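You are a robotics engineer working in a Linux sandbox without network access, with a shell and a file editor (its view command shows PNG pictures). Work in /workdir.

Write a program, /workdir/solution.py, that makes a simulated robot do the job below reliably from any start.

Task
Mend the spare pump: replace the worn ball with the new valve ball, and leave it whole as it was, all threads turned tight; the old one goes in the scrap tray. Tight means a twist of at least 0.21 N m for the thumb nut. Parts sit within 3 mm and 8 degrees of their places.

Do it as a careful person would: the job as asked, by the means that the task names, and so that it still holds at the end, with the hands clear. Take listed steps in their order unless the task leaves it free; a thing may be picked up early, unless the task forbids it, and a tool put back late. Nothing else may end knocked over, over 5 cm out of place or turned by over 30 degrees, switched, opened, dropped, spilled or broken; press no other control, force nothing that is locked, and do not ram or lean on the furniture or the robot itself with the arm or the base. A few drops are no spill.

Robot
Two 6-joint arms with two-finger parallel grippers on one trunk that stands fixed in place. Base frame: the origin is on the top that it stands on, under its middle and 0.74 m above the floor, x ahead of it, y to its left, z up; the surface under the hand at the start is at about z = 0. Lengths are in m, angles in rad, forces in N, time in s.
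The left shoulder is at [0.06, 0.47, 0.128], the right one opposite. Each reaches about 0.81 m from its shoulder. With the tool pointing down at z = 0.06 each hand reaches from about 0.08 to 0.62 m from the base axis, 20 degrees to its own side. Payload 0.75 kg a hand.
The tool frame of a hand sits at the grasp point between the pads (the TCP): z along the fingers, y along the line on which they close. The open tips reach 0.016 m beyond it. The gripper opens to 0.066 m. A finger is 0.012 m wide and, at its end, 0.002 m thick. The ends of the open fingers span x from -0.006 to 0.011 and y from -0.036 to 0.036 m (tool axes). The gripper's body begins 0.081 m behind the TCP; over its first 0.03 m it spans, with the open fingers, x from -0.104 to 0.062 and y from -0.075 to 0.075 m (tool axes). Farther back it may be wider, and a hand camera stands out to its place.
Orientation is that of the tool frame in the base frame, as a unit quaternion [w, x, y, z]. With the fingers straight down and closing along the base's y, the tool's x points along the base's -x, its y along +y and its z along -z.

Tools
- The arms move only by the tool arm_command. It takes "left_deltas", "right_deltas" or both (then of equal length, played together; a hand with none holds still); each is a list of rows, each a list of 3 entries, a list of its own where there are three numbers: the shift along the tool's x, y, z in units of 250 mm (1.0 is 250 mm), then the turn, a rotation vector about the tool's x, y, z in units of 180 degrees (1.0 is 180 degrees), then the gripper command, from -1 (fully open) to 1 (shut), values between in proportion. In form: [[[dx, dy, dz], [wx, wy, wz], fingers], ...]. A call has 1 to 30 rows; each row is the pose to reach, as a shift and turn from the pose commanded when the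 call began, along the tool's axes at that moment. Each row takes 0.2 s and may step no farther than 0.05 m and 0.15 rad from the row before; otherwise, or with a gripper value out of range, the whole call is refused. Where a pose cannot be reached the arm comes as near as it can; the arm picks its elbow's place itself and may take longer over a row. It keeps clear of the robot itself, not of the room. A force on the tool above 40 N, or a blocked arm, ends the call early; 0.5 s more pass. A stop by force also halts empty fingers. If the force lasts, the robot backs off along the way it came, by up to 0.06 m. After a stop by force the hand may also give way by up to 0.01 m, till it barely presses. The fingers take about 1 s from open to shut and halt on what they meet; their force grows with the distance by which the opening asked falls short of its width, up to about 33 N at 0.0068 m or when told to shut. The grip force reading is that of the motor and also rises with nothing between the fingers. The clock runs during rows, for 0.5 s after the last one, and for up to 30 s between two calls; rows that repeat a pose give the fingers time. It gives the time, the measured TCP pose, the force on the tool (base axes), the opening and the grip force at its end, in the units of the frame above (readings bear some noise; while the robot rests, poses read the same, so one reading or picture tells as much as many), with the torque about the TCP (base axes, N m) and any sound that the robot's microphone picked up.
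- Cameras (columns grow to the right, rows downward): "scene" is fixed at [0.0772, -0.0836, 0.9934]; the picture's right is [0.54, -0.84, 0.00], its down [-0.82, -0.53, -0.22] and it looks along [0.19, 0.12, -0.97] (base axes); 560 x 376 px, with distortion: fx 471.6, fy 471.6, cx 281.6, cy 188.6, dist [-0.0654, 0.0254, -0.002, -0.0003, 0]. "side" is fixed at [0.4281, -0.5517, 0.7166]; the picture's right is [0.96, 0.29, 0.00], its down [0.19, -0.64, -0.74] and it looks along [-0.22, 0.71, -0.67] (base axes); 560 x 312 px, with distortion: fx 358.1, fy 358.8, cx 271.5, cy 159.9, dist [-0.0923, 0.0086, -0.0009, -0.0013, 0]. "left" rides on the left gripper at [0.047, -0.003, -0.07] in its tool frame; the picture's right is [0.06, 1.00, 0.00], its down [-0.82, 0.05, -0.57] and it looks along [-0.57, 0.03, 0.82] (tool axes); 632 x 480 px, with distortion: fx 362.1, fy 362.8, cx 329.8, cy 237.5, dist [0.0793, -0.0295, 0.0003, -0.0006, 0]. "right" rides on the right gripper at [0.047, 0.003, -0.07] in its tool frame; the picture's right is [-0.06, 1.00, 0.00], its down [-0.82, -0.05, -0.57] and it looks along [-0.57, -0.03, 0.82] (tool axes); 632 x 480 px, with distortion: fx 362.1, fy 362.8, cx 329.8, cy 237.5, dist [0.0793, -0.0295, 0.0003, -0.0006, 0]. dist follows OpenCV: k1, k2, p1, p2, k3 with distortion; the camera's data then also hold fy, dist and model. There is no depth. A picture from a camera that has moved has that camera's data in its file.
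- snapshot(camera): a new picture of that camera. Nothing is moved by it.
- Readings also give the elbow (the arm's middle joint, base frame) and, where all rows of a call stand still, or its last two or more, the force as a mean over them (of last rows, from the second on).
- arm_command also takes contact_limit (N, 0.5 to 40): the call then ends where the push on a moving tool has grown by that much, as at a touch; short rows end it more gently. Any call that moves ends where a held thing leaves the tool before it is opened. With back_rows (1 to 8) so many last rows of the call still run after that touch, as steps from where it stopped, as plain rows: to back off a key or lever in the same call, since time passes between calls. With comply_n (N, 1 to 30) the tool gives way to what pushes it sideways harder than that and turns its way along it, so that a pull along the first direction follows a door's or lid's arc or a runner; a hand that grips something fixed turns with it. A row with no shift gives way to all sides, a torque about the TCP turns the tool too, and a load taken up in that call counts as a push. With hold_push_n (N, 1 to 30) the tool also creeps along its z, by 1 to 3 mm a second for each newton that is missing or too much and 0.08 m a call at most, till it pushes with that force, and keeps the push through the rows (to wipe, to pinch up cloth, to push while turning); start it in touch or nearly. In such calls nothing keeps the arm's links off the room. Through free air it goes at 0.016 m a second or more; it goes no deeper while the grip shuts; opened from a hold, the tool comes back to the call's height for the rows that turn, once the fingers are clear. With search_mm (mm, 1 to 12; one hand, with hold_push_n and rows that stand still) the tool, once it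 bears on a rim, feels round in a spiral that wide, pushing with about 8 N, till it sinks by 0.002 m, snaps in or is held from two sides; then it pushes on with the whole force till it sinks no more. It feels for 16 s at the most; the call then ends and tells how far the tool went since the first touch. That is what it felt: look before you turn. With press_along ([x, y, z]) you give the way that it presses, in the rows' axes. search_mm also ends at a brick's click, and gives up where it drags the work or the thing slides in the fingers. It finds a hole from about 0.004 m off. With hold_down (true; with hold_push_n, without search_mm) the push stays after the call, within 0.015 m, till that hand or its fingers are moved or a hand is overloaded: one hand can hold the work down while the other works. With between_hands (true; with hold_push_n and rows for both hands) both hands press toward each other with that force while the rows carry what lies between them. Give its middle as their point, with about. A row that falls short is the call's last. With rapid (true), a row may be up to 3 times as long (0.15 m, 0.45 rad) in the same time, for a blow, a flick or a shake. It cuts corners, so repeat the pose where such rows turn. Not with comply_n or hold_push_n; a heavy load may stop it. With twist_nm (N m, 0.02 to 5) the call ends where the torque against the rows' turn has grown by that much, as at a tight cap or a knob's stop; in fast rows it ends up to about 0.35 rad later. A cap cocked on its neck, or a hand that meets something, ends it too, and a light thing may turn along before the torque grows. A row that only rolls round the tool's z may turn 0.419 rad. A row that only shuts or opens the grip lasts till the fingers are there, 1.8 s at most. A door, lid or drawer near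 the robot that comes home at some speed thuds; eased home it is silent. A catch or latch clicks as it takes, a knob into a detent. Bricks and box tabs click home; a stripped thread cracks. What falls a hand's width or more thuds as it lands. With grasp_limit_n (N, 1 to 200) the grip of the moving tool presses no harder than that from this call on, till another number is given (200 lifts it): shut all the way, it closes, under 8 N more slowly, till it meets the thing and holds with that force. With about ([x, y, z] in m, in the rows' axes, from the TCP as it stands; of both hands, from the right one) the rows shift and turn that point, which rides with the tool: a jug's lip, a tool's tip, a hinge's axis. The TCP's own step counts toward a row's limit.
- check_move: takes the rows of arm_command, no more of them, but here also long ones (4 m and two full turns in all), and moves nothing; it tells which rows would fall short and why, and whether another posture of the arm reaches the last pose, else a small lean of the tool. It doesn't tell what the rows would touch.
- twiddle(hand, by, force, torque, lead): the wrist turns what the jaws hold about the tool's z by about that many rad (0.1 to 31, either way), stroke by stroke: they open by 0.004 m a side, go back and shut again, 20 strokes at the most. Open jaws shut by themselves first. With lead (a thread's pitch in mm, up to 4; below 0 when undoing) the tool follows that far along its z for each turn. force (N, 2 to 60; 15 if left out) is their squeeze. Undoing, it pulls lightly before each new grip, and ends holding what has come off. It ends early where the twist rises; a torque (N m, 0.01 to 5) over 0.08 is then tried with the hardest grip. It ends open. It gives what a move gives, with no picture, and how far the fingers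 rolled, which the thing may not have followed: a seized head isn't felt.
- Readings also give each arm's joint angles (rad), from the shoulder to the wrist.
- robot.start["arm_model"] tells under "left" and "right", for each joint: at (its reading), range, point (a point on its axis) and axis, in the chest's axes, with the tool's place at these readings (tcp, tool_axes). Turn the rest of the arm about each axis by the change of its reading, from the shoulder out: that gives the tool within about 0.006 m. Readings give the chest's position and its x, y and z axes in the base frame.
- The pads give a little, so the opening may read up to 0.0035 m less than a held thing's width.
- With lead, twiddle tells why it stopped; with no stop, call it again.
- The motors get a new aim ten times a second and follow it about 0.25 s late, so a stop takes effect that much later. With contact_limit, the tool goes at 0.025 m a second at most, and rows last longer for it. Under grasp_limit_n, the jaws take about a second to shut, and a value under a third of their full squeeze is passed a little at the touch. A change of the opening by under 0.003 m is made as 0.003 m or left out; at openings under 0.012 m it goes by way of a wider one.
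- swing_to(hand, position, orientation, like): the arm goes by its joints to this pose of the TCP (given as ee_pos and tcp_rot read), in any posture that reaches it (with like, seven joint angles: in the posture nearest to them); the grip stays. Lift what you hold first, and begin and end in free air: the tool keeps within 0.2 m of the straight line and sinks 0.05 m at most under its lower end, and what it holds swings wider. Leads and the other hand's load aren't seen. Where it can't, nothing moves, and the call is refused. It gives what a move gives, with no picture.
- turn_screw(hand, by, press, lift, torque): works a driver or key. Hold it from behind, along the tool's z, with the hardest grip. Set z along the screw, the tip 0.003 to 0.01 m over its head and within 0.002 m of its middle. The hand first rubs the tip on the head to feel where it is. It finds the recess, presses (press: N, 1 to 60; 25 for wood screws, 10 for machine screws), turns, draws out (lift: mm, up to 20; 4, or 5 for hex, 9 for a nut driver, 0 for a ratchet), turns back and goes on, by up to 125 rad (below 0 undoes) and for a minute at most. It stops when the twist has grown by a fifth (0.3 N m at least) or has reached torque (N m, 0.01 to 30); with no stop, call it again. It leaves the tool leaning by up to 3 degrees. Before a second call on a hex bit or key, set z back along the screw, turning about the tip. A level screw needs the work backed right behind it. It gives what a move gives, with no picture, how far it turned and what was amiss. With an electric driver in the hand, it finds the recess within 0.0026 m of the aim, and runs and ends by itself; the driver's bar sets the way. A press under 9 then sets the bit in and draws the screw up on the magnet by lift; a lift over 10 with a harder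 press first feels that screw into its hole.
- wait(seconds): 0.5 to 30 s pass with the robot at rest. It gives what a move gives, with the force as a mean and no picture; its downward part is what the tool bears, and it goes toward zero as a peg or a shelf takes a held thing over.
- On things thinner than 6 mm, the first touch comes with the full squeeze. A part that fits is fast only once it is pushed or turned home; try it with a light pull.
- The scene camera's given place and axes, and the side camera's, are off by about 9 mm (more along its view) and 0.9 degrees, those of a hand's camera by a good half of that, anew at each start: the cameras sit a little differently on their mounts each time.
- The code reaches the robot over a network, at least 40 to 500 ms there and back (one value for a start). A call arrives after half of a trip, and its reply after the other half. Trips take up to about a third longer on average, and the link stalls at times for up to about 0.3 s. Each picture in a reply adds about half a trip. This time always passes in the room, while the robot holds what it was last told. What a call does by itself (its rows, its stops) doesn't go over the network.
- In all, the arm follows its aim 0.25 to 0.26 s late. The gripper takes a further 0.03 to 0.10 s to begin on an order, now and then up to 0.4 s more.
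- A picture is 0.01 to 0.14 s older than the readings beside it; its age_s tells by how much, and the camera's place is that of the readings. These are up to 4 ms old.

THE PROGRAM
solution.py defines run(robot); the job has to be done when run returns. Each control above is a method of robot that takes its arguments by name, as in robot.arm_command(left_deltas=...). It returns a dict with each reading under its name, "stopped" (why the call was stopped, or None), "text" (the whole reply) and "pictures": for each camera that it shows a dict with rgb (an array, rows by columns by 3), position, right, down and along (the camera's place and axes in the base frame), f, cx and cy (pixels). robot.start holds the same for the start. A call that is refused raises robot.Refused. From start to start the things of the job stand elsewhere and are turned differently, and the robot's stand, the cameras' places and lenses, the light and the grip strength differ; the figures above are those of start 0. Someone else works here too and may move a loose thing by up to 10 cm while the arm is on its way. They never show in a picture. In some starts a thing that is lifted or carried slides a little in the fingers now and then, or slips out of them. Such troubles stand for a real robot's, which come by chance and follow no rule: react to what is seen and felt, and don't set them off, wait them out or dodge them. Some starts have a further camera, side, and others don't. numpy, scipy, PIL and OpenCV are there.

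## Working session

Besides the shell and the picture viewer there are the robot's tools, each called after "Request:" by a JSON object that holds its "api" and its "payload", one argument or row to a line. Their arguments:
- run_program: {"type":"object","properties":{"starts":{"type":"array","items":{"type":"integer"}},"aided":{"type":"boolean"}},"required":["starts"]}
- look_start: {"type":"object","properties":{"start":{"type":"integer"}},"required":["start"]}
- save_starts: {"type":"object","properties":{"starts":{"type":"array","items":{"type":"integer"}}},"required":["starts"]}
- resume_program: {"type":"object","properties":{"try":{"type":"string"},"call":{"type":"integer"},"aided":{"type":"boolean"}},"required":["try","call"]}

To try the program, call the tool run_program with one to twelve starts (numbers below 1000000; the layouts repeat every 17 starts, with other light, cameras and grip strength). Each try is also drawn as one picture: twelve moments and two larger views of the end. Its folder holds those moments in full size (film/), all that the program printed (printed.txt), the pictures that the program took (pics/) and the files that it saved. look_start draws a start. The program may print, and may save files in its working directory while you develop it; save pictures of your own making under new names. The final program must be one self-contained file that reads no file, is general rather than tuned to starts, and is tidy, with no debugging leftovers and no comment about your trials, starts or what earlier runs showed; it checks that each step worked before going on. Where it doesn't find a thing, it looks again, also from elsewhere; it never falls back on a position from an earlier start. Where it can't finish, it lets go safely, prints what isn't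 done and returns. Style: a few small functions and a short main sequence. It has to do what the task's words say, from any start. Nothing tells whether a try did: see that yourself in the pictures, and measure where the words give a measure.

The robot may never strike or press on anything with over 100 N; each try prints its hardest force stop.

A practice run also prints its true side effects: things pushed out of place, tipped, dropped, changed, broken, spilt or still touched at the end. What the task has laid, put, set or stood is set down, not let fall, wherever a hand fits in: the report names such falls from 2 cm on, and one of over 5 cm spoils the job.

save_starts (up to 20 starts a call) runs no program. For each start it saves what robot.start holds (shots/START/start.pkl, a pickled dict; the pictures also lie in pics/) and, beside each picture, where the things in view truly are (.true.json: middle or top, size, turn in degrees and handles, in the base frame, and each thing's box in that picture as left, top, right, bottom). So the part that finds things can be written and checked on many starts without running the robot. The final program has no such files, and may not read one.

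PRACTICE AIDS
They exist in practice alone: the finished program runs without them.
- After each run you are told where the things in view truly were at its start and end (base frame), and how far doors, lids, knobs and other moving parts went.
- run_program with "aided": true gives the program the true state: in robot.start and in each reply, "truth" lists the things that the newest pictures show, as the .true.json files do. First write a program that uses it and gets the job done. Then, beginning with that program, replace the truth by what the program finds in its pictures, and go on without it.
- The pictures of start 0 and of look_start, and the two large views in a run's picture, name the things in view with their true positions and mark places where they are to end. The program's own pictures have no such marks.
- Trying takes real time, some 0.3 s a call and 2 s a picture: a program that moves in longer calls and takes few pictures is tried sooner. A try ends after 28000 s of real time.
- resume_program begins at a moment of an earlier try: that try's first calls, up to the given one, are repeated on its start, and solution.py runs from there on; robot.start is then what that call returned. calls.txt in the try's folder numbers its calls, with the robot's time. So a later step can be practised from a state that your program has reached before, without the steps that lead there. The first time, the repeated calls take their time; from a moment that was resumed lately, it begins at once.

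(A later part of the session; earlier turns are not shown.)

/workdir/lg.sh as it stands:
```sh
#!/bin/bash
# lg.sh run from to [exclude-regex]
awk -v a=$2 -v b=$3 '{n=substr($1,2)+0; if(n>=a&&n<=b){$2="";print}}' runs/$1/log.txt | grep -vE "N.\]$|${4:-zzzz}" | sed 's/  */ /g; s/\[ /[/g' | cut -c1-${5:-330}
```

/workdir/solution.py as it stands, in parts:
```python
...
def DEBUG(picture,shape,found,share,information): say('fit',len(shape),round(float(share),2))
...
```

Request:
{"api": "run_program", "payload": {
  "starts": [200,201,202,203,204,205,206,207,208,209,210,211]
}}

```text
start 200: the program ran to its end; ended at 988 s after 593 calls; force stops 0; side effects: none; picture: runs/026_start200/film.png
truly, at the start (base frame, m): valve ball middle [0.09, -0.025, 0.011], turned 23.0 degrees; manifold middle [0.235, 0.06, 0.122], turned -90.0 degrees; thumb nut middle [0.235, 0.17, 0.11], turned -90.0 degrees; thumb nut middle [0.235, -0.05, 0.11], turned -90.0 degrees; pump scrap top [0.304, 0.279, 0.004], turned 7.0 degrees; scrap tray middle [0.304, 0.279, 0.015], turned 7.0 degrees; leaflet middle [0.503, 0.088, 0.133], turned -85.0 degrees; ball rest middle [0.315, -0.19, 0.006], turned -90.0 degrees; painted swatch middle [0.615, -0.46, 0.009], turned -120.0 degrees
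truly, at the end (base frame, m): valve ball middle [0.235, 0.016, 0.108], turned 161.0 degrees; manifold middle [0.234, 0.06, 0.122], turned -90.0 degrees; thumb nut middle [0.235, 0.17, 0.11], turned -140.0 degrees; thumb nut middle [0.235, -0.05, 0.11], turned -118.0 degrees; worn ball middle [0.306, 0.283, 0.015], turned 67.0 degrees; pump scrap top [0.304, 0.279, 0.004], turned 7.0 degrees; scrap tray middle [0.304, 0.279, 0.015], turned 7.0 degrees; ball rest middle [0.315, -0.19, 0.006], turned -90.0 degrees; sealed spares carton middle [0.595, 0.425, 0.015], turned -84.0 degrees; sealed spares carton middle [0.595, -0.305, 0.015], turned -94.0 degrees; painted swatch middle [0.615, -0.46, 0.009], turned -120.0 degrees; sealed lacquer tin middle [0.605, 0.59, 0.039], turned -45.0 degrees; leaflet middle [0.503, 0.088, 0.133], turned -85.0 degrees
The pump is mended.
wall 1489 cpu 56 07:21:51

start 201: the program ran to its end; ended at 750 s after 595 calls; force stops 0; side effects: none; picture: runs/026_start201/film.png
truly, at the start (base frame, m): valve ball middle [0.298, -0.094, 0.011], turned 169.0 degrees; manifold middle [0.185, -0.04, 0.122], turned -90.0 degrees; thumb nut middle [0.185, 0.07, 0.11], turned -90.0 degrees; thumb nut middle [0.185, -0.15, 0.11], turned -90.0 degrees; pump scrap top [0.166, 0.222, 0.004], turned 177.0 degrees; leaflet middle [0.495, -0.077, 0.133], turned -93.0 degrees; ball rest middle [0.265, -0.29, 0.006], turned -90.0 degrees; scrap tray middle [0.166, 0.222, 0.015], turned 177.0 degrees; sealed spares carton middle [0.545, -0.405, 0.015], turned -94.0 degrees
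truly, at the end (base frame, m): valve ball middle [0.185, -0.086, 0.108], turned 96.0 degrees; manifold middle [0.185, -0.041, 0.122], turned -90.0 degrees; thumb nut middle [0.185, 0.07, 0.11], turned -140.0 degrees; thumb nut middle [0.185, -0.15, 0.11], turned -116.0 degrees; worn ball middle [0.157, 0.224, 0.015], turned -110.0 degrees; pump scrap top [0.166, 0.221, 0.004], turned 177.0 degrees; ball rest middle [0.265, -0.29, 0.006], turned -90.0 degrees; scrap tray middle [0.166, 0.221, 0.015], turned 177.0 degrees; sealed lacquer tin middle [0.555, 0.49, 0.039], turned -45.0 degrees; sealed spares carton middle [0.545, -0.405, 0.015], turned -94.0 degrees; sealed spares carton middle [0.545, 0.325, 0.015], turned -84.0 degrees; painted swatch middle [0.565, -0.56, 0.009], turned -120.0 degrees; leaflet middle [0.495, -0.077, 0.133], turned -93.0 degrees
The pump is mended.
wall 1215 cpu 50 07:17:17

start 202: the program ran to its end; ended at 923 s after 587 calls; force stops 0; side effects: none; picture: runs/026_start202/film.png
truly, at the start (base frame, m): valve ball middle [0.274, 0.118, 0.011], turned 132.0 degrees; manifold middle [0.135, 0.01, 0.122], turned -90.0 degrees; thumb nut middle [0.135, 0.12, 0.11], turned -90.0 degrees; thumb nut middle [0.135, -0.1, 0.11], turned -90.0 degrees; pump scrap top [0.084, 0.193, 0.004], turned -158.0 degrees; sealed spares carton middle [0.495, 0.375, 0.015], turned -84.0 degrees; sealed spares carton middle [0.495, -0.355, 0.015], turned -94.0 degrees; scrap tray middle [0.084, 0.193, 0.015], turned -158.0 degrees; leaflet middle [0.412, -0.002, 0.133], turned -80.0 degrees; painted swatch middle [0.515, -0.51, 0.009], turned -120.0 degrees; ball rest middle [0.215, -0.24, 0.006], turned -90.0 degrees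; sealed lacquer tin middle [0.505, 0.54, 0.039], turned -45.0 degrees; sealed lacquer tin middle [0.505, -0.74, 0.039], turned -113.0 degrees
truly, at the end (base frame, m): valve ball middle [0.136, -0.036, 0.108], turned -11.0 degrees; manifold middle [0.136, 0.009, 0.122], turned -90.0 degrees; thumb nut middle [0.135, 0.12, 0.11], turned -26.0 degrees; thumb nut middle [0.135, -0.1, 0.11], turned -105.0 degrees; worn ball middle [0.081, 0.191, 0.015], turned -69.0 degrees; pump scrap top [0.084, 0.192, 0.004], turned -158.0 degrees; ball rest middle [0.215, -0.24, 0.006], turned -90.0 degrees; sealed spares carton middle [0.495, 0.375, 0.015], turned -84.0 degrees; sealed spares carton middle [0.495, -0.355, 0.015], turned -94.0 degrees; sealed lacquer tin middle [0.505, 0.54, 0.039], turned -45.0 degrees; painted swatch middle [0.515, -0.51, 0.009], turned -120.0 degrees; scrap tray middle [0.084, 0.192, 0.015], turned -158.0 degrees
The pump is mended.
wall 1353 cpu 54 07:20:10

start 203: the program ran to its end; ended at 1028 s after 589 calls; force stops 0; side effects: none; picture: runs/026_start203/film.png
truly, at the start (base frame, m): valve ball middle [0.267, -0.15, 0.011], turned -164.0 degrees; manifold middle [0.185, -0.04, 0.122], turned -90.0 degrees; thumb nut middle [0.185, 0.07, 0.11], turned -90.0 degrees; thumb nut middle [0.185, -0.15, 0.11], turned -90.0 degrees; pump scrap top [0.214, 0.192, 0.004], turned -21.0 degrees; ball rest middle [0.265, -0.29, 0.006], turned -90.0 degrees; leaflet middle [0.487, -0.096, 0.133], turned -94.0 degrees; scrap tray middle [0.214, 0.192, 0.015], turned -21.0 degrees; sealed spares carton middle [0.545, -0.405, 0.015], turned -94.0 degrees
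truly, at the end (base frame, m): manifold middle [0.185, -0.039, 0.122], turned -91.0 degrees; thumb nut middle [0.185, 0.07, 0.11], turned -112.0 degrees; thumb nut middle [0.185, -0.15, 0.11], turned 169.0 degrees; worn ball middle [0.215, 0.195, 0.015], turned 54.0 degrees; pump scrap top [0.214, 0.192, 0.004], turned -21.0 degrees; ball rest middle [0.265, -0.29, 0.006], turned -90.0 degrees; scrap tray middle [0.214, 0.192, 0.015], turned -21.0 degrees; sealed spares carton middle [0.545, -0.405, 0.015], turned -94.0 degrees; sealed lacquer tin middle [0.555, 0.49, 0.039], turned -45.0 degrees; sealed spares carton middle [0.545, 0.325, 0.015], turned -84.0 degrees; painted swatch middle [0.565, -0.56, 0.009], turned -120.0 degrees; leaflet middle [0.487, -0.096, 0.133], turned -94.0 degrees
The pump is mended.
wall 1422 cpu 57 07:21:16

start 204: the program ran to its end; ended at 800 s after 595 calls; force stops 0; side effects: none; picture: runs/026_start204/film.png
truly, at the start (base frame, m): valve ball middle [0.373, 0.061, 0.011], turned 163.0 degrees; manifold middle [0.285, 0.01, 0.122], turned -90.0 degrees; thumb nut middle [0.285, 0.12, 0.11], turned -90.0 degrees; thumb nut middle [0.285, -0.1, 0.11], turned -90.0 degrees; pump scrap top [0.26, 0.187, 0.004], turned -161.0 degrees; scrap tray middle [0.26, 0.187, 0.015], turned -161.0 degrees; ball rest middle [0.365, -0.24, 0.006], turned -90.0 degrees; leaflet middle [0.586, 0.027, 0.133], turned -83.0 degrees
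truly, at the end (base frame, m): valve ball middle [0.285, -0.035, 0.108], turned -138.0 degrees; manifold middle [0.285, 0.011, 0.122], turned -90.0 degrees; thumb nut middle [0.285, 0.12, 0.11], turned -139.0 degrees; thumb nut middle [0.285, -0.1, 0.11], turned 99.0 degrees; worn ball middle [0.259, 0.179, 0.015], turned 60.0 degrees; pump scrap top [0.261, 0.185, 0.004], turned -161.0 degrees; ball rest middle [0.365, -0.24, 0.006], turned -90.0 degrees; scrap tray middle [0.261, 0.185, 0.015], turned -161.0 degrees; sealed spares carton middle [0.645, -0.355, 0.015], turned -94.0 degrees; sealed spares carton middle [0.645, 0.375, 0.015], turned -84.0 degrees
The pump is mended.
wall 1220 cpu 58 07:17:57

start 205: the program ran to its end; ended at 896 s after 592 calls; force stops 0; side effects: none; picture: runs/026_start205/film.png
truly, at the start (base frame, m): valve ball middle [0.384, -0.111, 0.011], turned 86.0 degrees; manifold middle [0.285, -0.04, 0.122], turned -90.0 degrees; thumb nut middle [0.285, 0.07, 0.11], turned -90.0 degrees; thumb nut middle [0.285, -0.15, 0.11], turned -90.0 degrees; pump scrap top [0.372, 0.185, 0.004], turned -109.0 degrees; scrap tray middle [0.372, 0.185, 0.015], turned -109.0 degrees; ball rest middle [0.365, -0.29, 0.006], turned -90.0 degrees; leaflet middle [0.595, -0.002, 0.133], turned -83.0 degrees
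truly, at the end (base frame, m): valve ball middle [0.285, -0.085, 0.108], turned 6.0 degrees; manifold middle [0.285, -0.041, 0.122], turned -90.0 degrees; thumb nut middle [0.285, 0.07, 0.11], turned -141.0 degrees; thumb nut middle [0.285, -0.15, 0.11], turned -131.0 degrees; worn ball middle [0.372, 0.19, 0.015], turned 96.0 degrees; pump scrap top [0.373, 0.184, 0.004], turned -109.0 degrees; ball rest middle [0.365, -0.29, 0.006], turned -90.0 degrees; scrap tray middle [0.373, 0.184, 0.015], turned -109.0 degrees; sealed spares carton middle [0.645, -0.405, 0.015], turned -94.0 degrees; sealed lacquer tin middle [0.655, 0.49, 0.039], turned -45.0 degrees
The pump is mended.
wall 1308 cpu 50 07:19:54

start 206: the program ran to its end; ended at 883 s after 619 calls; force stops 0; side effects: none; picture: runs/026_start206/film.png
truly, at the start (base frame, m): valve ball middle [0.379, 0.056, 0.011], turned -167.0 degrees; manifold middle [0.285, -0.04, 0.122], turned -90.0 degrees; thumb nut middle [0.285, 0.07, 0.11], turned -90.0 degrees; thumb nut middle [0.285, -0.15, 0.11], turned -90.0 degrees; pump scrap top [0.321, 0.213, 0.004], turned 69.0 degrees; scrap tray middle [0.321, 0.213, 0.015], turned 69.0 degrees; leaflet middle [0.551, -0.064, 0.133], turned -97.0 degrees; ball rest middle [0.365, -0.29, 0.006], turned -90.0 degrees
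truly, at the end (base frame, m): valve ball middle [0.285, -0.085, 0.108], turned -60.0 degrees; manifold middle [0.285, -0.041, 0.122], turned -89.0 degrees; thumb nut middle [0.285, 0.07, 0.11], turned -143.0 degrees; thumb nut middle [0.285, -0.15, 0.11], turned -139.0 degrees; worn ball middle [0.324, 0.217, 0.015], turned 78.0 degrees; pump scrap top [0.322, 0.212, 0.004], turned 69.0 degrees; ball rest middle [0.365, -0.29, 0.006], turned -90.0 degrees; scrap tray middle [0.322, 0.212, 0.015], turned 69.0 degrees; sealed spares carton middle [0.645, -0.405, 0.015], turned -94.0 degrees; sealed lacquer tin middle [0.655, 0.49, 0.039], turned -45.0 degrees
The pump is mended.
wall 1373 cpu 60 07:19:51

start 207: the program ran to its end; ended at 968 s after 583 calls; force stops 0; side effects: none; picture: runs/026_start207/film.png
truly, at the start (base frame, m): valve ball middle [0.195, -0.158, 0.011], turned -2.0 degrees; manifold middle [0.285, -0.04, 0.122], turned -90.0 degrees; thumb nut middle [0.285, 0.07, 0.11], turned -90.0 degrees; thumb nut middle [0.285, -0.15, 0.11], turned -90.0 degrees; pump scrap top [0.32, 0.238, 0.004], turned -71.0 degrees; ball rest middle [0.365, -0.29, 0.006], turned -90.0 degrees; scrap tray middle [0.32, 0.238, 0.015], turned -71.0 degrees; leaflet middle [0.603, -0.008, 0.133], turned -85.0 degrees
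truly, at the end (base frame, m): valve ball middle [0.285, -0.085, 0.108], turned 42.0 degrees; manifold middle [0.286, -0.041, 0.122], turned -90.0 degrees; thumb nut middle [0.285, 0.07, 0.11], turned 163.0 degrees; thumb nut middle [0.285, -0.15, 0.11], turned -114.0 degrees; worn ball middle [0.322, 0.239, 0.015], turned 128.0 degrees; pump scrap top [0.321, 0.238, 0.004], turned -71.0 degrees; ball rest middle [0.365, -0.29, 0.006], turned -90.0 degrees; scrap tray middle [0.321, 0.238, 0.015], turned -71.0 degrees; sealed spares carton middle [0.645, -0.405, 0.015], turned -94.0 degrees; sealed lacquer tin middle [0.655, 0.49, 0.039], turned -45.0 degrees
The pump is mended.
wall 1450 cpu 55 07:21:12

start 208: the program ran to its end; ended at 830 s after 622 calls; force stops 0; side effects: none; picture: runs/026_start208/film.png
truly, at the start (base frame, m): valve ball middle [0.393, 0.041, 0.011], turned 95.0 degrees; manifold middle [0.235, 0.01, 0.122], turned -90.0 degrees; thumb nut middle [0.235, 0.12, 0.11], turned -90.0 degrees; thumb nut middle [0.235, -0.1, 0.11], turned -90.0 degrees; pump scrap top [0.293, 0.223, 0.004], turned -62.0 degrees; scrap tray middle [0.293, 0.223, 0.015], turned -62.0 degrees; leaflet middle [0.536, 0.063, 0.133], turned -90.0 degrees; ball rest middle [0.315, -0.24, 0.006], turned -90.0 degrees
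truly, at the end (base frame, m): valve ball middle [0.236, -0.035, 0.108], turned 103.0 degrees; manifold middle [0.236, 0.009, 0.122], turned -90.0 degrees; thumb nut middle [0.235, 0.12, 0.11], turned -128.0 degrees; thumb nut middle [0.235, -0.1, 0.11], turned -107.0 degrees; worn ball middle [0.296, 0.226, 0.015], turned 14.0 degrees; pump scrap top [0.293, 0.223, 0.004], turned -62.0 degrees; ball rest middle [0.315, -0.24, 0.006], turned -90.0 degrees; scrap tray middle [0.293, 0.223, 0.015], turned -62.0 degrees; sealed spares carton middle [0.595, 0.375, 0.015], turned -84.0 degrees; sealed spares carton middle [0.595, -0.355, 0.015], turned -94.0 degrees; sealed lacquer tin middle [0.605, 0.54, 0.039], turned -45.0 degrees; painted swatch middle [0.615, -0.51, 0.009], turned -120.0 degrees
Mishap: the manifold does not go into its place.
The pump is mended.
wall 1286 cpu 53 07:19:36

start 209: the program ran to its end; ended at 778 s after 588 calls; force stops 0; side effects: none; picture: runs/026_start209/film.png
truly, at the start (base frame, m): valve ball middle [0.137, -0.198, 0.011], turned -30.0 degrees; manifold middle [0.185, 0.06, 0.122], turned -90.0 degrees; thumb nut middle [0.185, 0.17, 0.11], turned -90.0 degrees; thumb nut middle [0.185, -0.05, 0.11], turned -90.0 degrees; pump scrap top [0.313, 0.113, 0.004], turned 19.0 degrees; scrap tray middle [0.313, 0.113, 0.015], turned 19.0 degrees; leaflet middle [0.517, 0.08, 0.133], turned -94.0 degrees; ball rest middle [0.265, -0.19, 0.006], turned -90.0 degrees; sealed spares carton middle [0.545, -0.305, 0.015], turned -94.0 degrees
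truly, at the end (base frame, m): valve ball middle [0.184, 0.015, 0.108], turned 46.0 degrees; manifold middle [0.185, 0.061, 0.122], turned -90.0 degrees; thumb nut middle [0.185, 0.17, 0.11], turned -41.0 degrees; thumb nut middle [0.185, -0.05, 0.11], turned -127.0 degrees; worn ball middle [0.318, 0.113, 0.015], turned -102.0 degrees; pump scrap top [0.314, 0.112, 0.004], turned 19.0 degrees; ball rest middle [0.265, -0.19, 0.006], turned -90.0 degrees; sealed spares carton middle [0.545, 0.425, 0.015], turned -84.0 degrees; sealed spares carton middle [0.545, -0.305, 0.015], turned -94.0 degrees; painted swatch middle [0.565, -0.46, 0.009], turned -120.0 degrees; sealed lacquer tin middle [0.555, 0.59, 0.039], turned -45.0 degrees; scrap tray middle [0.314, 0.112, 0.015], turned 19.0 degrees; sealed lacquer tin middle [0.555, -0.69, 0.039], turned -113.0 degrees
The pump is mended.
wall 1186 cpu 57 07:17:21

start 210: the program ran to its end; ended at 824 s after 593 calls; force stops 0; side effects: none; picture: runs/026_start210/film.png
truly, at the start (base frame, m): valve ball middle [0.38, -0.078, 0.011], turned -170.0 degrees; manifold middle [0.235, 0.01, 0.122], turned -90.0 degrees; thumb nut middle [0.235, 0.12, 0.11], turned -90.0 degrees; thumb nut middle [0.235, -0.1, 0.11], turned -90.0 degrees; pump scrap top [0.324, 0.236, 0.004], turned 66.0 degrees; scrap tray middle [0.324, 0.236, 0.015], turned 66.0 degrees; leaflet middle [0.53, 0.008, 0.133], turned -94.0 degrees; ball rest middle [0.315, -0.24, 0.006], turned -90.0 degrees
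truly, at the end (base frame, m): valve ball middle [0.235, -0.035, 0.108], turned -175.0 degrees; manifold middle [0.234, 0.011, 0.122], turned -90.0 degrees; thumb nut middle [0.235, 0.12, 0.11], turned 35.0 degrees; thumb nut middle [0.235, -0.1, 0.11], turned -105.0 degrees; worn ball middle [0.332, 0.242, 0.015], turned -43.0 degrees; pump scrap top [0.325, 0.235, 0.004], turned 66.0 degrees; ball rest middle [0.315, -0.24, 0.006], turned -90.0 degrees; scrap tray middle [0.325, 0.235, 0.015], turned 66.0 degrees; sealed spares carton middle [0.595, 0.375, 0.015], turned -84.0 degrees; sealed lacquer tin middle [0.605, 0.54, 0.039], turned -45.0 degrees; sealed spares carton middle [0.595, -0.355, 0.015], turned -94.0 degrees; painted swatch middle [0.615, -0.51, 0.009], turned -120.0 degrees
The pump is mended.
wall 1258 cpu 61 07:19:06

start 211: the program ran to its end; ended at 897 s after 587 calls; force stops 0; side effects: none; picture: runs/026_start211/film.png
truly, at the start (base frame, m): valve ball middle [0.472, -0.304, 0.011], turned -47.0 degrees; manifold middle [0.285, -0.04, 0.122], turned -90.0 degrees; thumb nut middle [0.285, 0.07, 0.11], turned -90.0 degrees; thumb nut middle [0.285, -0.15, 0.11], turned -90.0 degrees; pump scrap top [0.282, 0.188, 0.004], turned -118.0 degrees; scrap tray middle [0.282, 0.188, 0.015], turned -118.0 degrees; ball rest middle [0.365, -0.29, 0.006], turned -90.0 degrees; leaflet middle [0.575, -0.008, 0.133], turned -96.0 degrees
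truly, at the end (base frame, m): valve ball middle [0.285, -0.085, 0.108], turned 30.0 degrees; manifold middle [0.284, -0.041, 0.122], turned -90.0 degrees; thumb nut middle [0.285, 0.07, 0.11], turned -141.0 degrees; thumb nut middle [0.285, -0.15, 0.11], turned -126.0 degrees; worn ball middle [0.285, 0.188, 0.015], turned 75.0 degrees; pump scrap top [0.282, 0.187, 0.004], turned -118.0 degrees; ball rest middle [0.365, -0.29, 0.006], turned -90.0 degrees; scrap tray middle [0.282, 0.187, 0.015], turned -118.0 degrees; sealed spares carton middle [0.645, -0.405, 0.015], turned -94.0 degrees; sealed lacquer tin middle [0.655, 0.49, 0.039], turned -45.0 degrees
The pump is mended.
wall 1320 cpu 52 07:20:10
```

```bash
cd /workdir && ./sm.sh runs/026*; grep -n "MISHAP" runs/026_start208/log.txt
```

```text
== 026_start200 low #375/26:0.65 F 19 tight 0.4 0.41 0.38 stuck #367manifold #369manifold misses 0
== 026_start201 low #7/21:0.42 F 19 tight 0.4 0.39 0.4 stuck misses 0
== 026_start202 low F 17 tight 0.39 0.42 0.43 stuck #357manifold #359manifold #394left #396left misses 0
   #198 DROP detour 0.023733712972926993
   #287 DROP detour -0.011736107988469234
== 026_start203 low F 16 tight 0.43 0.42 0.4 stuck misses 0
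   #325 DROP detour -0.0005141867270426585
   #337 DROP detour 0.006607351525079273
== 026_start204 low #470/3:0.11 F 19 tight 0.47 0.41 0.43 stuck misses 0
   #341 hold -0.5,-0.1,6.2 0.1,-0.4,-0.5 
   #475 found right nut [-94.8 -211.6 -1.6] tilt [0.3 -3.1] yaw -0.4
   #486 hold 1.6,-0.2,-0.3 -1.0,5.9,0.2 
== 026_start205 low F 16 tight 0.4 0.43 0.38 stuck #493right #495right misses 0
== 026_start206 low #511/29:0.65 #527/3:0.62 F 20 tight 0.09 0.4 0.38 0.42 stuck #525right #527right misses 0
   #64 hold 1.5,0.3,6.2 -0.9,4.9,0.1 
   #129 hold 1.5,0.1,4.3 -0.3,5.3,0.0 
   #527 hold -1.7,-0.2,-1.2 1.2,-5.1,-0.0 
== 026_start207 low F 26 tight 0.38 0.4 0.39 stuck misses 0
== 026_start208 low F 21 tight 0.43 0.38 0.46 stuck #365manifold #367manifold #369manifold #370manifold misses 0
   #370 MISHAP the manifold does not go into its place
   #378 hold 0.3,2.5,5.4 -2.7,0.4,1.3 
== 026_start209 low F 19 tight 0.4 0.43 0.45 stuck #489right #491right misses 0
   #283 DROP detour 0.014851581530091962
== 026_start210 low #342/19:0.63 #349/19:0.65 F 20 tight 0.4 0.42 0.4 stuck #362manifold #364manifold #366manifold #402left #404left misses 0
   #262 hold -0.8,4.5,0.3 0.0,0.0,-0.0 
== 026_start211 low F 19 tight 0.38 0.44 0.36 stuck #363manifold #365manifold #491right #493right misses 0
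   #167 hold -0.4,-0.2,4.5 0.1,-0.3,0.1 
459:#370 485.1 MISHAP the manifold does not go into its place
```

View /workdir/runs/026_start203/film.png

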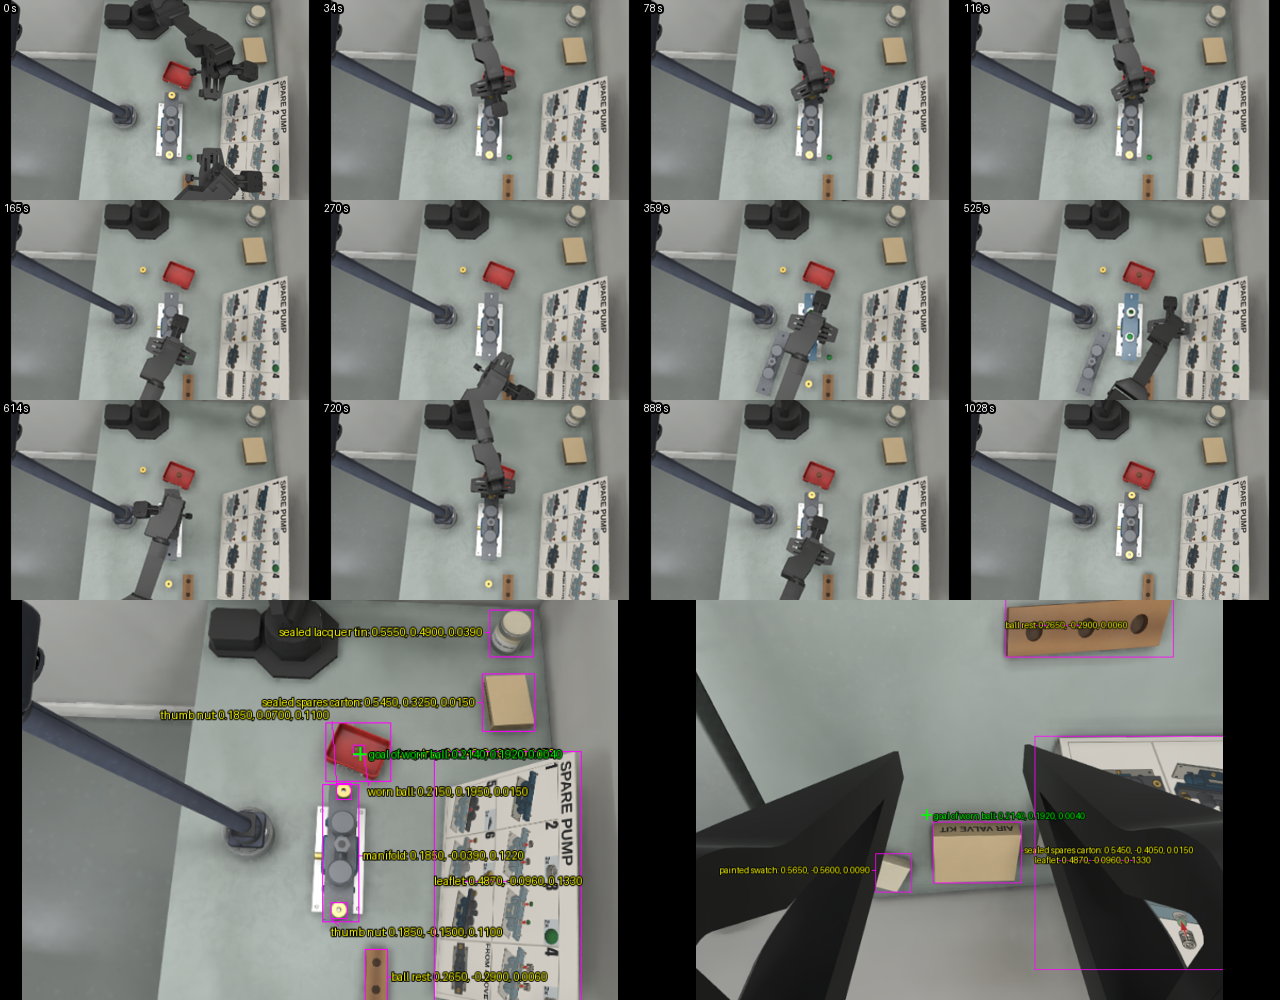

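```bash
cd /workdir && ./lg.sh 026_start208 336 402 "fit" 170; grep -E "spot (cage|other cage|new ball)" runs/026_start203/log.txt | tail -6
```

```text
#336 settle 0.6,0.1,-2.4 0.0,-0.1,-0.1 l z76.7 lag 0,0,2 f -1,0,1 tq 0.03 w 44.5
#336 settle 0.7,0.1,-10.4 0.0,-0.1,-0.1 l z76.7 lag 0,0,2 f -1,0,1 tq 0.03 w 44.5
#337 settle 0.8,0.7,-1.9 0.0,-0.1,0.0 l z68.2 lag -0,-0,1 f -1,-0,1 tq -0.01 w 44.5
#338 settle 0.6,-0.4,1.3 0.0,-0.1,0.0 l z65.0 lag -1,0,-0 f -0,-1,2 tq 0.02 w 44.5
#339 spot manifold [-176.1 180.4 0.5] tilt [0. 0.2] yaw 29.6
#340 grip l z65.1 lag -0,0,-0 f -1,-1,7 tq 0.01 w 29.4
#341 hold 0.0,0.2,-0.2 0.0,0.0,0.0 [0.011 0.0038 -0.9999 -0.0016 -0.0001 0.0644]
#341 plan manifold left 6.9 [-0. -1. -111.]
#344 hold -0.5,0.3,-0.0 -0.3,-0.3,0.0 [0.0164 -0.0021 -0.9999 -0.0021 0.0002 0.0644]
#344 err left 0.8,0.4,-0.4 -1.6,-2.2,2.7
#346 lower 0.4,0.8,-5.8 0.3,0.0,0.2 l z211.2 lag 1,-4,-23 f 3,-8,1 tq 0.02 w 29.4
#347 lower 0.5,0.3,-1.2 0.2,0.0,0.2 l z206.6 lag 0,-4,-25 f 2,-7,0 tq 0.05 w 29.4
#348 hold 0.0,-0.0,0.0 -0.0,0.0,-0.0 [0.0162 -0.0022 -0.9999 -0.0021 0.0002 0.0644]
#348 err left 0.9,0.7,0.7 -1.5,-2.1,2.4
#348 held manifold [-0.1 -0.2 143.3] tilt [-0. 0.1] yaw -0.6
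#350 lower -0.7,-0.1,-9.5 0.1,0.2,-0.2 l z205.9 lag 1,-2,-24 f 3,-6,-1 tq -0.03 w 29.4
#351 lower -0.9,0.1,-8.6 0.1,0.2,-0.4 l z205.0 lag 1,-3,-22 f 3,-7,0 tq 0.02 w 29.4
#352 lower 0.2,0.3,-6.4 0.1,-0.1,-0.2 l z202.8 lag 1,-3,-21 f 2,-4,-1 tq 0.02 w 29.4
#353 lower 0.6,-0.4,-1.2 -0.1,-0.2,-0.2 l z197.6 lag 1,-3,-23 f 3,-7,0 tq -0.03 w 29.4
#354 hold 0.0,0.0,-0.0 -0.0,0.0,0.0 [0.0161 -0.0024 -0.9999 -0.0021 0.0002 0.0644]
#354 err left 1.0,1.0,0.7 -1.5,-2.1,2.4
#354 held manifold [-0.3 0.4 133.2] tilt [0.2 -0.1] yaw 0.3
#355 lower -0.4,0.4,-47.8 0.0,-0.1,-0.0 l z192.2 lag 1,-3,-25 f 3,-7,0 tq 0.01 w 29.4
#356 lower -0.2,0.3,-45.2 0.1,-0.1,-0.0 l z189.6 lag 1,-3,-25 f 2,-8,0 tq 0.03 w 29.4
#357 lower 0.1,-0.8,-42.1 0.1,-0.1,0.1 l z186.5 lag 1,-2,-25 f 3,-8,-0 tq 0.0 w 29.4
#358 lower -0.8,-1.2,-42.3 -0.0,0.3,0.1 l z186.7 lag 2,-1,-22 f 1,-1,-3 tq -0.01 w 29.4
#359 lower -1.1,-0.2,-41.9 0.2,0.4,0.1 l z186.3 lag 2,-1,-19 f 2,-5,-1 tq -0.01 w 29.4
#360 lower -0.3,0.9,-40.0 0.5,0.1,0.1 l z184.4 lag 2,-2,-18 f 2,-5,-1 tq -0.04 w 29.4
#361 lower 0.5,0.2,-37.1 0.2,0.0,0.2 l z181.5 lag 2,-2,-18 f 1,-3,-2 tq -0.05 w 29.4
#362 lower 0.5,-0.5,-35.1 0.1,0.0,0.2 l z179.5 lag 1,-1,-17 f 3,-6,4 tq 0.01 w 29.4
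#363 lower 0.0,0.5,-33.2 0.3,0.1,-0.1 l z177.6 lag 1,-1,-16 f 2,-7,6 tq 0.0 w 29.4
#364 lower -0.1,0.8,-31.5 0.5,0.3,-0.1 l z175.9 lag 1,-2,-15 f 2,-7,7 tq 0.0 w 29.4
#365 hold 0.0,-1.7,-0.5 1.9,0.0,-0.0 [0.0157 0.0301 -0.9994 -0.002 -0.0015 0.0639]
#365 stuck manifold [0.1 0.9 112. ] tilt [-0.3 -1.4] yaw 0.2
#366 arm_command ['the left tool went since the first touch: [0.0004, -0.0027, -0.0061]', 'stopped in row 5 (left hand): it sank and bears again, or is held from two side
#367 hold -0.5,-3.4,-1.1 3.6,-0.5,-0.0 [0.0241 0.0936 -0.9953 -0.0025 -0.005 0.0627]
#367 stuck manifold [0.1 0.5 106.8] tilt [-0. -4.1] yaw 0.2
#368 arm_command ['the left tool went since the first touch: [0.0006, -0.0007, -0.0117]', 'stopped in row 5 (left hand): it sank and bears again, or is held from two side
#369 hold 0.2,1.8,-1.3 -1.8,0.3,0.1 [0.018 0.062 -0.9979 -0.0023 -0.0032 0.0614]
#369 stuck manifold [1.1 -0.8 95.9] tilt [-0.4 -3.7] yaw -0.3
#370 hold 0.0,0.0,-0.0 -0.0,-0.0,0.0 [0.018 0.0617 -0.9979 -0.0023 -0.0032 0.0614]
#370 stuck manifold [1.1 -0.9 95.9] tilt [-0.4 -3.7] yaw -0.3
#370 MISHAP the manifold does not go into its place
#374 hold -0.1,0.0,-0.1 0.0,-0.0,-0.0 [0.0186 0.0619 -0.9979 -0.0024 -0.0031 0.0614]
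#374 plan manifold left 16.5 [-4. -1. -111.]
#378 hold 0.3,2.5,5.4 -2.7,0.4,1.3 [0.0114 0.0143 -0.9998 -0.0022 -0.0007 0.0667]
#378 err left -1.9,-0.5,-1.3 -0.9,-3.3,2.5
#380 lower 0.8,-0.7,-13.0 1.2,0.4,-0.2 l z220.7 lag -1,0,-10 f -2,6,-6 tq 0.03 w 29.4
#381 lower 0.5,0.3,-10.1 0.5,0.1,-0.2 l z217.8 lag -1,-0,-10 f -2,6,-6 tq 0.01 w 29.4
#382 lower 0.5,-0.2,-7.7 0.2,-0.1,0.2 l z215.4 lag -1,-0,-9 f -3,7,-6 tq 0.02 w 29.4
#383 lower -0.3,-0.4,-7.5 0.2,-0.1,0.1 l z215.2 lag -0,0,-6 f -1,2,-2 tq 0.03 w 29.4
#384 lower -0.7,0.9,-4.1 0.3,-0.1,0.1 l z211.8 lag 0,-1,-7 f 0,-3,-1 tq -0.01 w 29.4
#385 lower -0.5,0.0,2.6 -0.2,-0.3,0.2 l z205.1 lag 1,-1,-10 f 1,-2,-0 tq -0.02 w 29.4
#386 hold 0.0,0.0,-0.0 -0.1,-0.0,-0.0 [0.0116 0.0132 -0.9998 -0.0022 -0.0007 0.0667]
#386 err left -2.0,-0.9,-0.2 -1.0,-3.1,2.9
#386 held manifold [0. 0. 139.6] tilt [0.4 -0.3] yaw 0.3
#388 lower -0.6,-0.2,1.9 -0.7,0.0,-0.1 l z196.8 lag 2,-1,-17 f 2,-6,0 tq 0.02 w 29.4
#389 hold 0.0,-0.0,0.0 0.0,0.0,0.0 [0.0113 0.0135 -0.9998 -0.0021 -0.0007 0.0667]
#389 err left -2.0,-0.5,-0.1 -1.0,-3.0,2.9
#389 held manifold [0.9 0.4 130.1] tilt [-0. -0.8] yaw 0.1
#390 lower -0.0,0.3,-44.7 -0.8,-0.1,0.0 l z191.5 lag 2,-2,-19 f 3,-6,-1 tq -0.01 w 29.4
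#391 lower 0.4,-0.1,-36.3 -1.1,-0.2,0.0 l z183.0 lag 2,-3,-25 f 3,-7,-0 tq 0.01 w 29.4
#392 lower 1.0,-0.0,-33.0 -0.5,-0.2,0.1 l z179.8 lag 1,-3,-25 f 3,-7,-0 tq 0.02 w 29.4
#393 lower 0.7,-0.6,-30.1 -0.3,0.1,0.1 l z176.9 lag 0,-2,-25 f 3,-6,-0 tq 0.01 w 29.4
#394 lower 0.3,0.2,-27.7 0.1,-0.0,0.1 l z174.5 lag 0,-2,-24 f 2,-5,0 tq 0.01 w 29.4
#395 lower 0.5,-0.1,-24.4 0.2,-0.0,0.1 l z171.2 lag -0,-2,-25 f 3,-7,-0 tq -0.01 w 29.4
#396 lower 0.7,0.1,-23.7 0.2,-0.0,-0.1 l z170.5 lag -1,-2,-22 f 2,-6,-1 tq -0.01 w 29.4
#397 lower 0.2,0.3,-20.6 0.3,0.1,-0.1 l z167.4 lag -1,-2,-22 f 2,-6,-1 tq -0.02 w 29.4
#398 lower 0.0,-0.4,-17.9 0.2,0.1,0.1 l z164.7 lag -1,-1,-22 f 2,-6,-0 tq -0.09 w 29.4
#399 lower 0.0,-0.1,-16.8 0.2,0.1,0.1 l z163.6 lag -1,-1,-20 f 1,-5,-0 tq -0.01 w 29.4
#400 lower 0.0,-0.1,-16.9 0.2,0.1,0.1 l z163.7 lag -1,-1,-17 f 0,-3,-1 tq -0.05 w 29.4
#401 lower 0.0,0.0,-14.8 0.3,0.1,0.1 l z161.6 lag -1,-1,-16 f 2,-4,-0 tq -0.11 w 29.4
#402 lower -0.1,0.1,-12.4 0.3,0.1,0.1 l z159.2 lag -1,-1,-15 f 1,-2,-2 tq -0.08 w 29.4
#285 513.9 spot new ball [ -0.5 -44.1 106.3] tilt [0. 0.] yaw -0.0
#287 519.7 spot cage [133.6 -13.4   0.8] tilt [-0.  -0.5] yaw -0.2
#289 521.8 spot cage [134.  -13.    0.1] tilt [-0.1 -0.6] yaw -0.2
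#293 526.3 spot cage [133.5 -12.9   0.3] tilt [ 0.2 -0.5] yaw -0.2
#323 565.3 spot cage [ -0.1 -45.4  96.6] tilt [0.2 0.4] yaw 0.0
#325 568.9 spot other cage [ 0.1 45.  96.2] tilt [-0.1 -0. ] yaw -0.0
```

```bash
cd /workdir && cat > dev/head.py <<'E'
"""Mend the spare pump: put the new valve ball in place of the worn one.

The thumb nuts, the manifold and the worn ball's cage come off and are stood on free places on the table. The worn
ball goes into the scrap tray and the new one onto its seat; then the parts go back and the nuts are turned tight.

Things are found by colour in the fixed cameras and measured by fitting their shapes to the edges in a hand's camera.
The pump is fixed to the table, so the sight of it also tells how far a hand truly is from its readings.
A step that does not check out is begun afresh from where the parts then are.
"""
E
cat > final.sh <<'E'
#!/bin/bash
cat dev/head.py src/[0-8]*.py dev/m1.py | grep -v '#D$' > solution.py
python3 -m py_compile solution.py
awk 'length>120{print FILENAME": "NR": "length}' solution.py
grep -nE "\b(say|st|tr|cmp|DEBUG|g6|truth|open)\(" solution.py
python3 - <<'P'
import ast,collections,builtins,symtable
src=open('solution.py').read(); T=ast.parse(src)
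loads=collections.Counter(n.id for n in ast.walk(T) if isinstance(n,ast.Name) and isinstance(n.ctx,ast.Load))
attrs=collections.Counter(n.attr for n in ast.walk(T) if isinstance(n,ast.Attribute) and isinstance(n.ctx,ast.Load))
top=symtable.symtable(src,'s','exec'); G={s.get_name() for s in top.get_symbols() if s.is_assigned() or s.is_imported()}
print('unused globals',[g for g in G if not loads[g]])
print('unused methods',[f.name for c in T.body if isinstance(c,ast.ClassDef) for f in c.body if isinstance(f,ast.FunctionDef) and not attrs[f.name] and f.name!='__init__'])
print('unused attrs',{n.attr for n in ast.walk(T) if isinstance(n,ast.Attribute) and isinstance(n.ctx,ast.Store) and not attrs[n.attr]})
for f in ast.walk(T):
    if isinstance(f,ast.FunctionDef):
        N=[n for n in ast.walk(f) if isinstance(n,ast.Name)]
        un=({n.id for n in N if isinstance(n.ctx,ast.Store)}|{a.arg for a in f.args.args})-{n.id for n in N if isinstance(n.ctx,ast.Load)}-{'_','self'}
        if un: print('unused in',f.name,un)
def walk(t):
    for s in t.get_symbols():
        if s.is_global() and s.get_name() not in G and not hasattr(builtins,s.get_name()): print('undefined',t.get_name(),s.get_name())
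    for c in t.get_children(): walk(c)
walk(top)
print(len(src.split('\n')),'lines; longest functions',sorted([(f.end_lineno-f.lineno+1,f.name) for f in ast.walk(T) if isinstance(f,ast.FunctionDef)])[-6:])
P
E
chmod +x final.sh; ./final.sh; grep -il "warn" runs/026*/printed.txt runs/017*/printed.txt; python3 -c "import pyflakes" 
```

```text
solution.py: 947: 121
unused globals []
unused methods []
unused attrs set()
1523 lines; longest functions [(17, 'ways'), (20, 'locate'), (21, 'line_up'), (21, 'recognise'), (22, 'free_place'), (29, 'fit_edges')]Traceback (most recent call last):
  File "<string>", line 1, in <module>
    import pyflakes
ModuleNotFoundError: No module named 'pyflakes'
```

```bash
cd /workdir && grep -h redness runs/01[5-9]*/log.txt runs/02*/log.txt | python3 -c "
import sys,re,numpy as np
v=np.array([[float(x) for x in re.findall(r'\((-?[\d.e-]+)\)',l)] for l in sys.stdin]); print(len(v)); print(np.sort(v[:,0]).round(2)); print(np.sort(v[:,1]).round(2))"; grep -E "spot (cage|other cage|new ball)" runs/026_start2{03,00,07}/log.txt | grep -E "9[5-7]\.[0-9]\]|10[5-9]\.[0-9]?\]" | cut -c1-80
```

```text
52
[-0.76 -0.66 -0.64 -0.62 -0.62 -0.62 -0.61 -0.61 -0.61 -0.61 -0.61 -0.61
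 -0.61 -0.61 -0.61 -0.6  -0.6  -0.6  -0.6  -0.6  -0.6  -0.59 -0.59 -0.59
 -0.59 -0.59 -0.59 -0.59 -0.58 -0.58 -0.58 -0.58 -0.57 -0.57 -0.57 -0.57
 -0.57 -0.56 -0.56 -0.56 -0.55 -0.55 -0.55 -0.55 -0.55 -0.54 -0.54 -0.53
 -0.52 -0.52 -0.51 -0.48]
[0.38 0.38 0.38 0.38 0.38 0.38 0.38 0.38 0.38 0.39 0.39 0.39 0.39 0.39
 0.39 0.39 0.39 0.39 0.39 0.39 0.39 0.4  0.4  0.4  0.4  0.4  0.4  0.4
 0.4  0.4  0.4  0.4  0.4  0.4  0.4  0.4  0.41 0.41 0.41 0.41 0.41 0.41
 0.41 0.41 0.41 0.41 0.41 0.41 0.41 0.41 0.42 0.42]
runs/026_start203/log.txt:#182 346.9 spot other cage [ 0.1 45.  95.7] tilt [-0.1
runs/026_start203/log.txt:#185 356.8 spot cage [  0.1 -45.   95.8] tilt [0.  0.3
runs/026_start203/log.txt:#187 359.2 spot cage [  0.1 -45.1  95.9] tilt [-0.   0
runs/026_start203/log.txt:#189 361.3 spot cage [  0.1 -45.   95.8] tilt [0.1 0.2
runs/026_start203/log.txt:#285 513.9 spot new ball [ -0.5 -44.1 106.3] tilt [0. 
runs/026_start203/log.txt:#323 565.3 spot cage [ -0.1 -45.4  96.6] tilt [0.2 0.4
runs/026_start203/log.txt:#325 568.9 spot other cage [ 0.1 45.  96.2] tilt [-0.1
runs/026_start200/log.txt:#182 322.0 spot other cage [ 0.  45.1 96.1] tilt [-0.2
runs/026_start200/log.txt:#184 325.1 spot cage [ -0.1 -45.1  95.8] tilt [-0.   0
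runs/026_start200/log.txt:#187 335.2 spot cage [  0.1 -45.   95.8] tilt [-0.1  0
runs/026_start200/log.txt:#189 337.1 spot cage [  0.1 -44.9  95.7] tilt [0.1 0.2
runs/026_start200/log.txt:#286 486.0 spot new ball [  0.6 -44.9 106.9] tilt [0. 
runs/026_start200/log.txt:#325 535.9 spot cage [  0.1 -45.3  96.4] tilt [-0.1  0
runs/026_start200/log.txt:#328 545.1 spot other cage [-0.1 45.1 96.6] tilt [-0.2
runs/026_start207/log.txt:#178 321.1 spot other cage [ 0.  45.  95.4] tilt [-0. 
runs/026_start207/log.txt:#181 329.7 spot cage [ -0.  -44.9  95.8] tilt [0.2 0.4
runs/026_start207/log.txt:#185 334.1 spot cage [ -0.  -44.9  96.1] tilt [0.2 0.4
runs/026_start207/log.txt:#282 482.6 spot new ball [ -0.2 -44.5 107.8] tilt [-0.
runs/026_start207/log.txt:#324 544.2 spot cage [ -0.1 -45.   96.1] tilt [0.4 0.3
runs/026_start207/log.txt:#326 547.7 spot other cage [-0.1 45.2 95.9] tilt [0.2 
```

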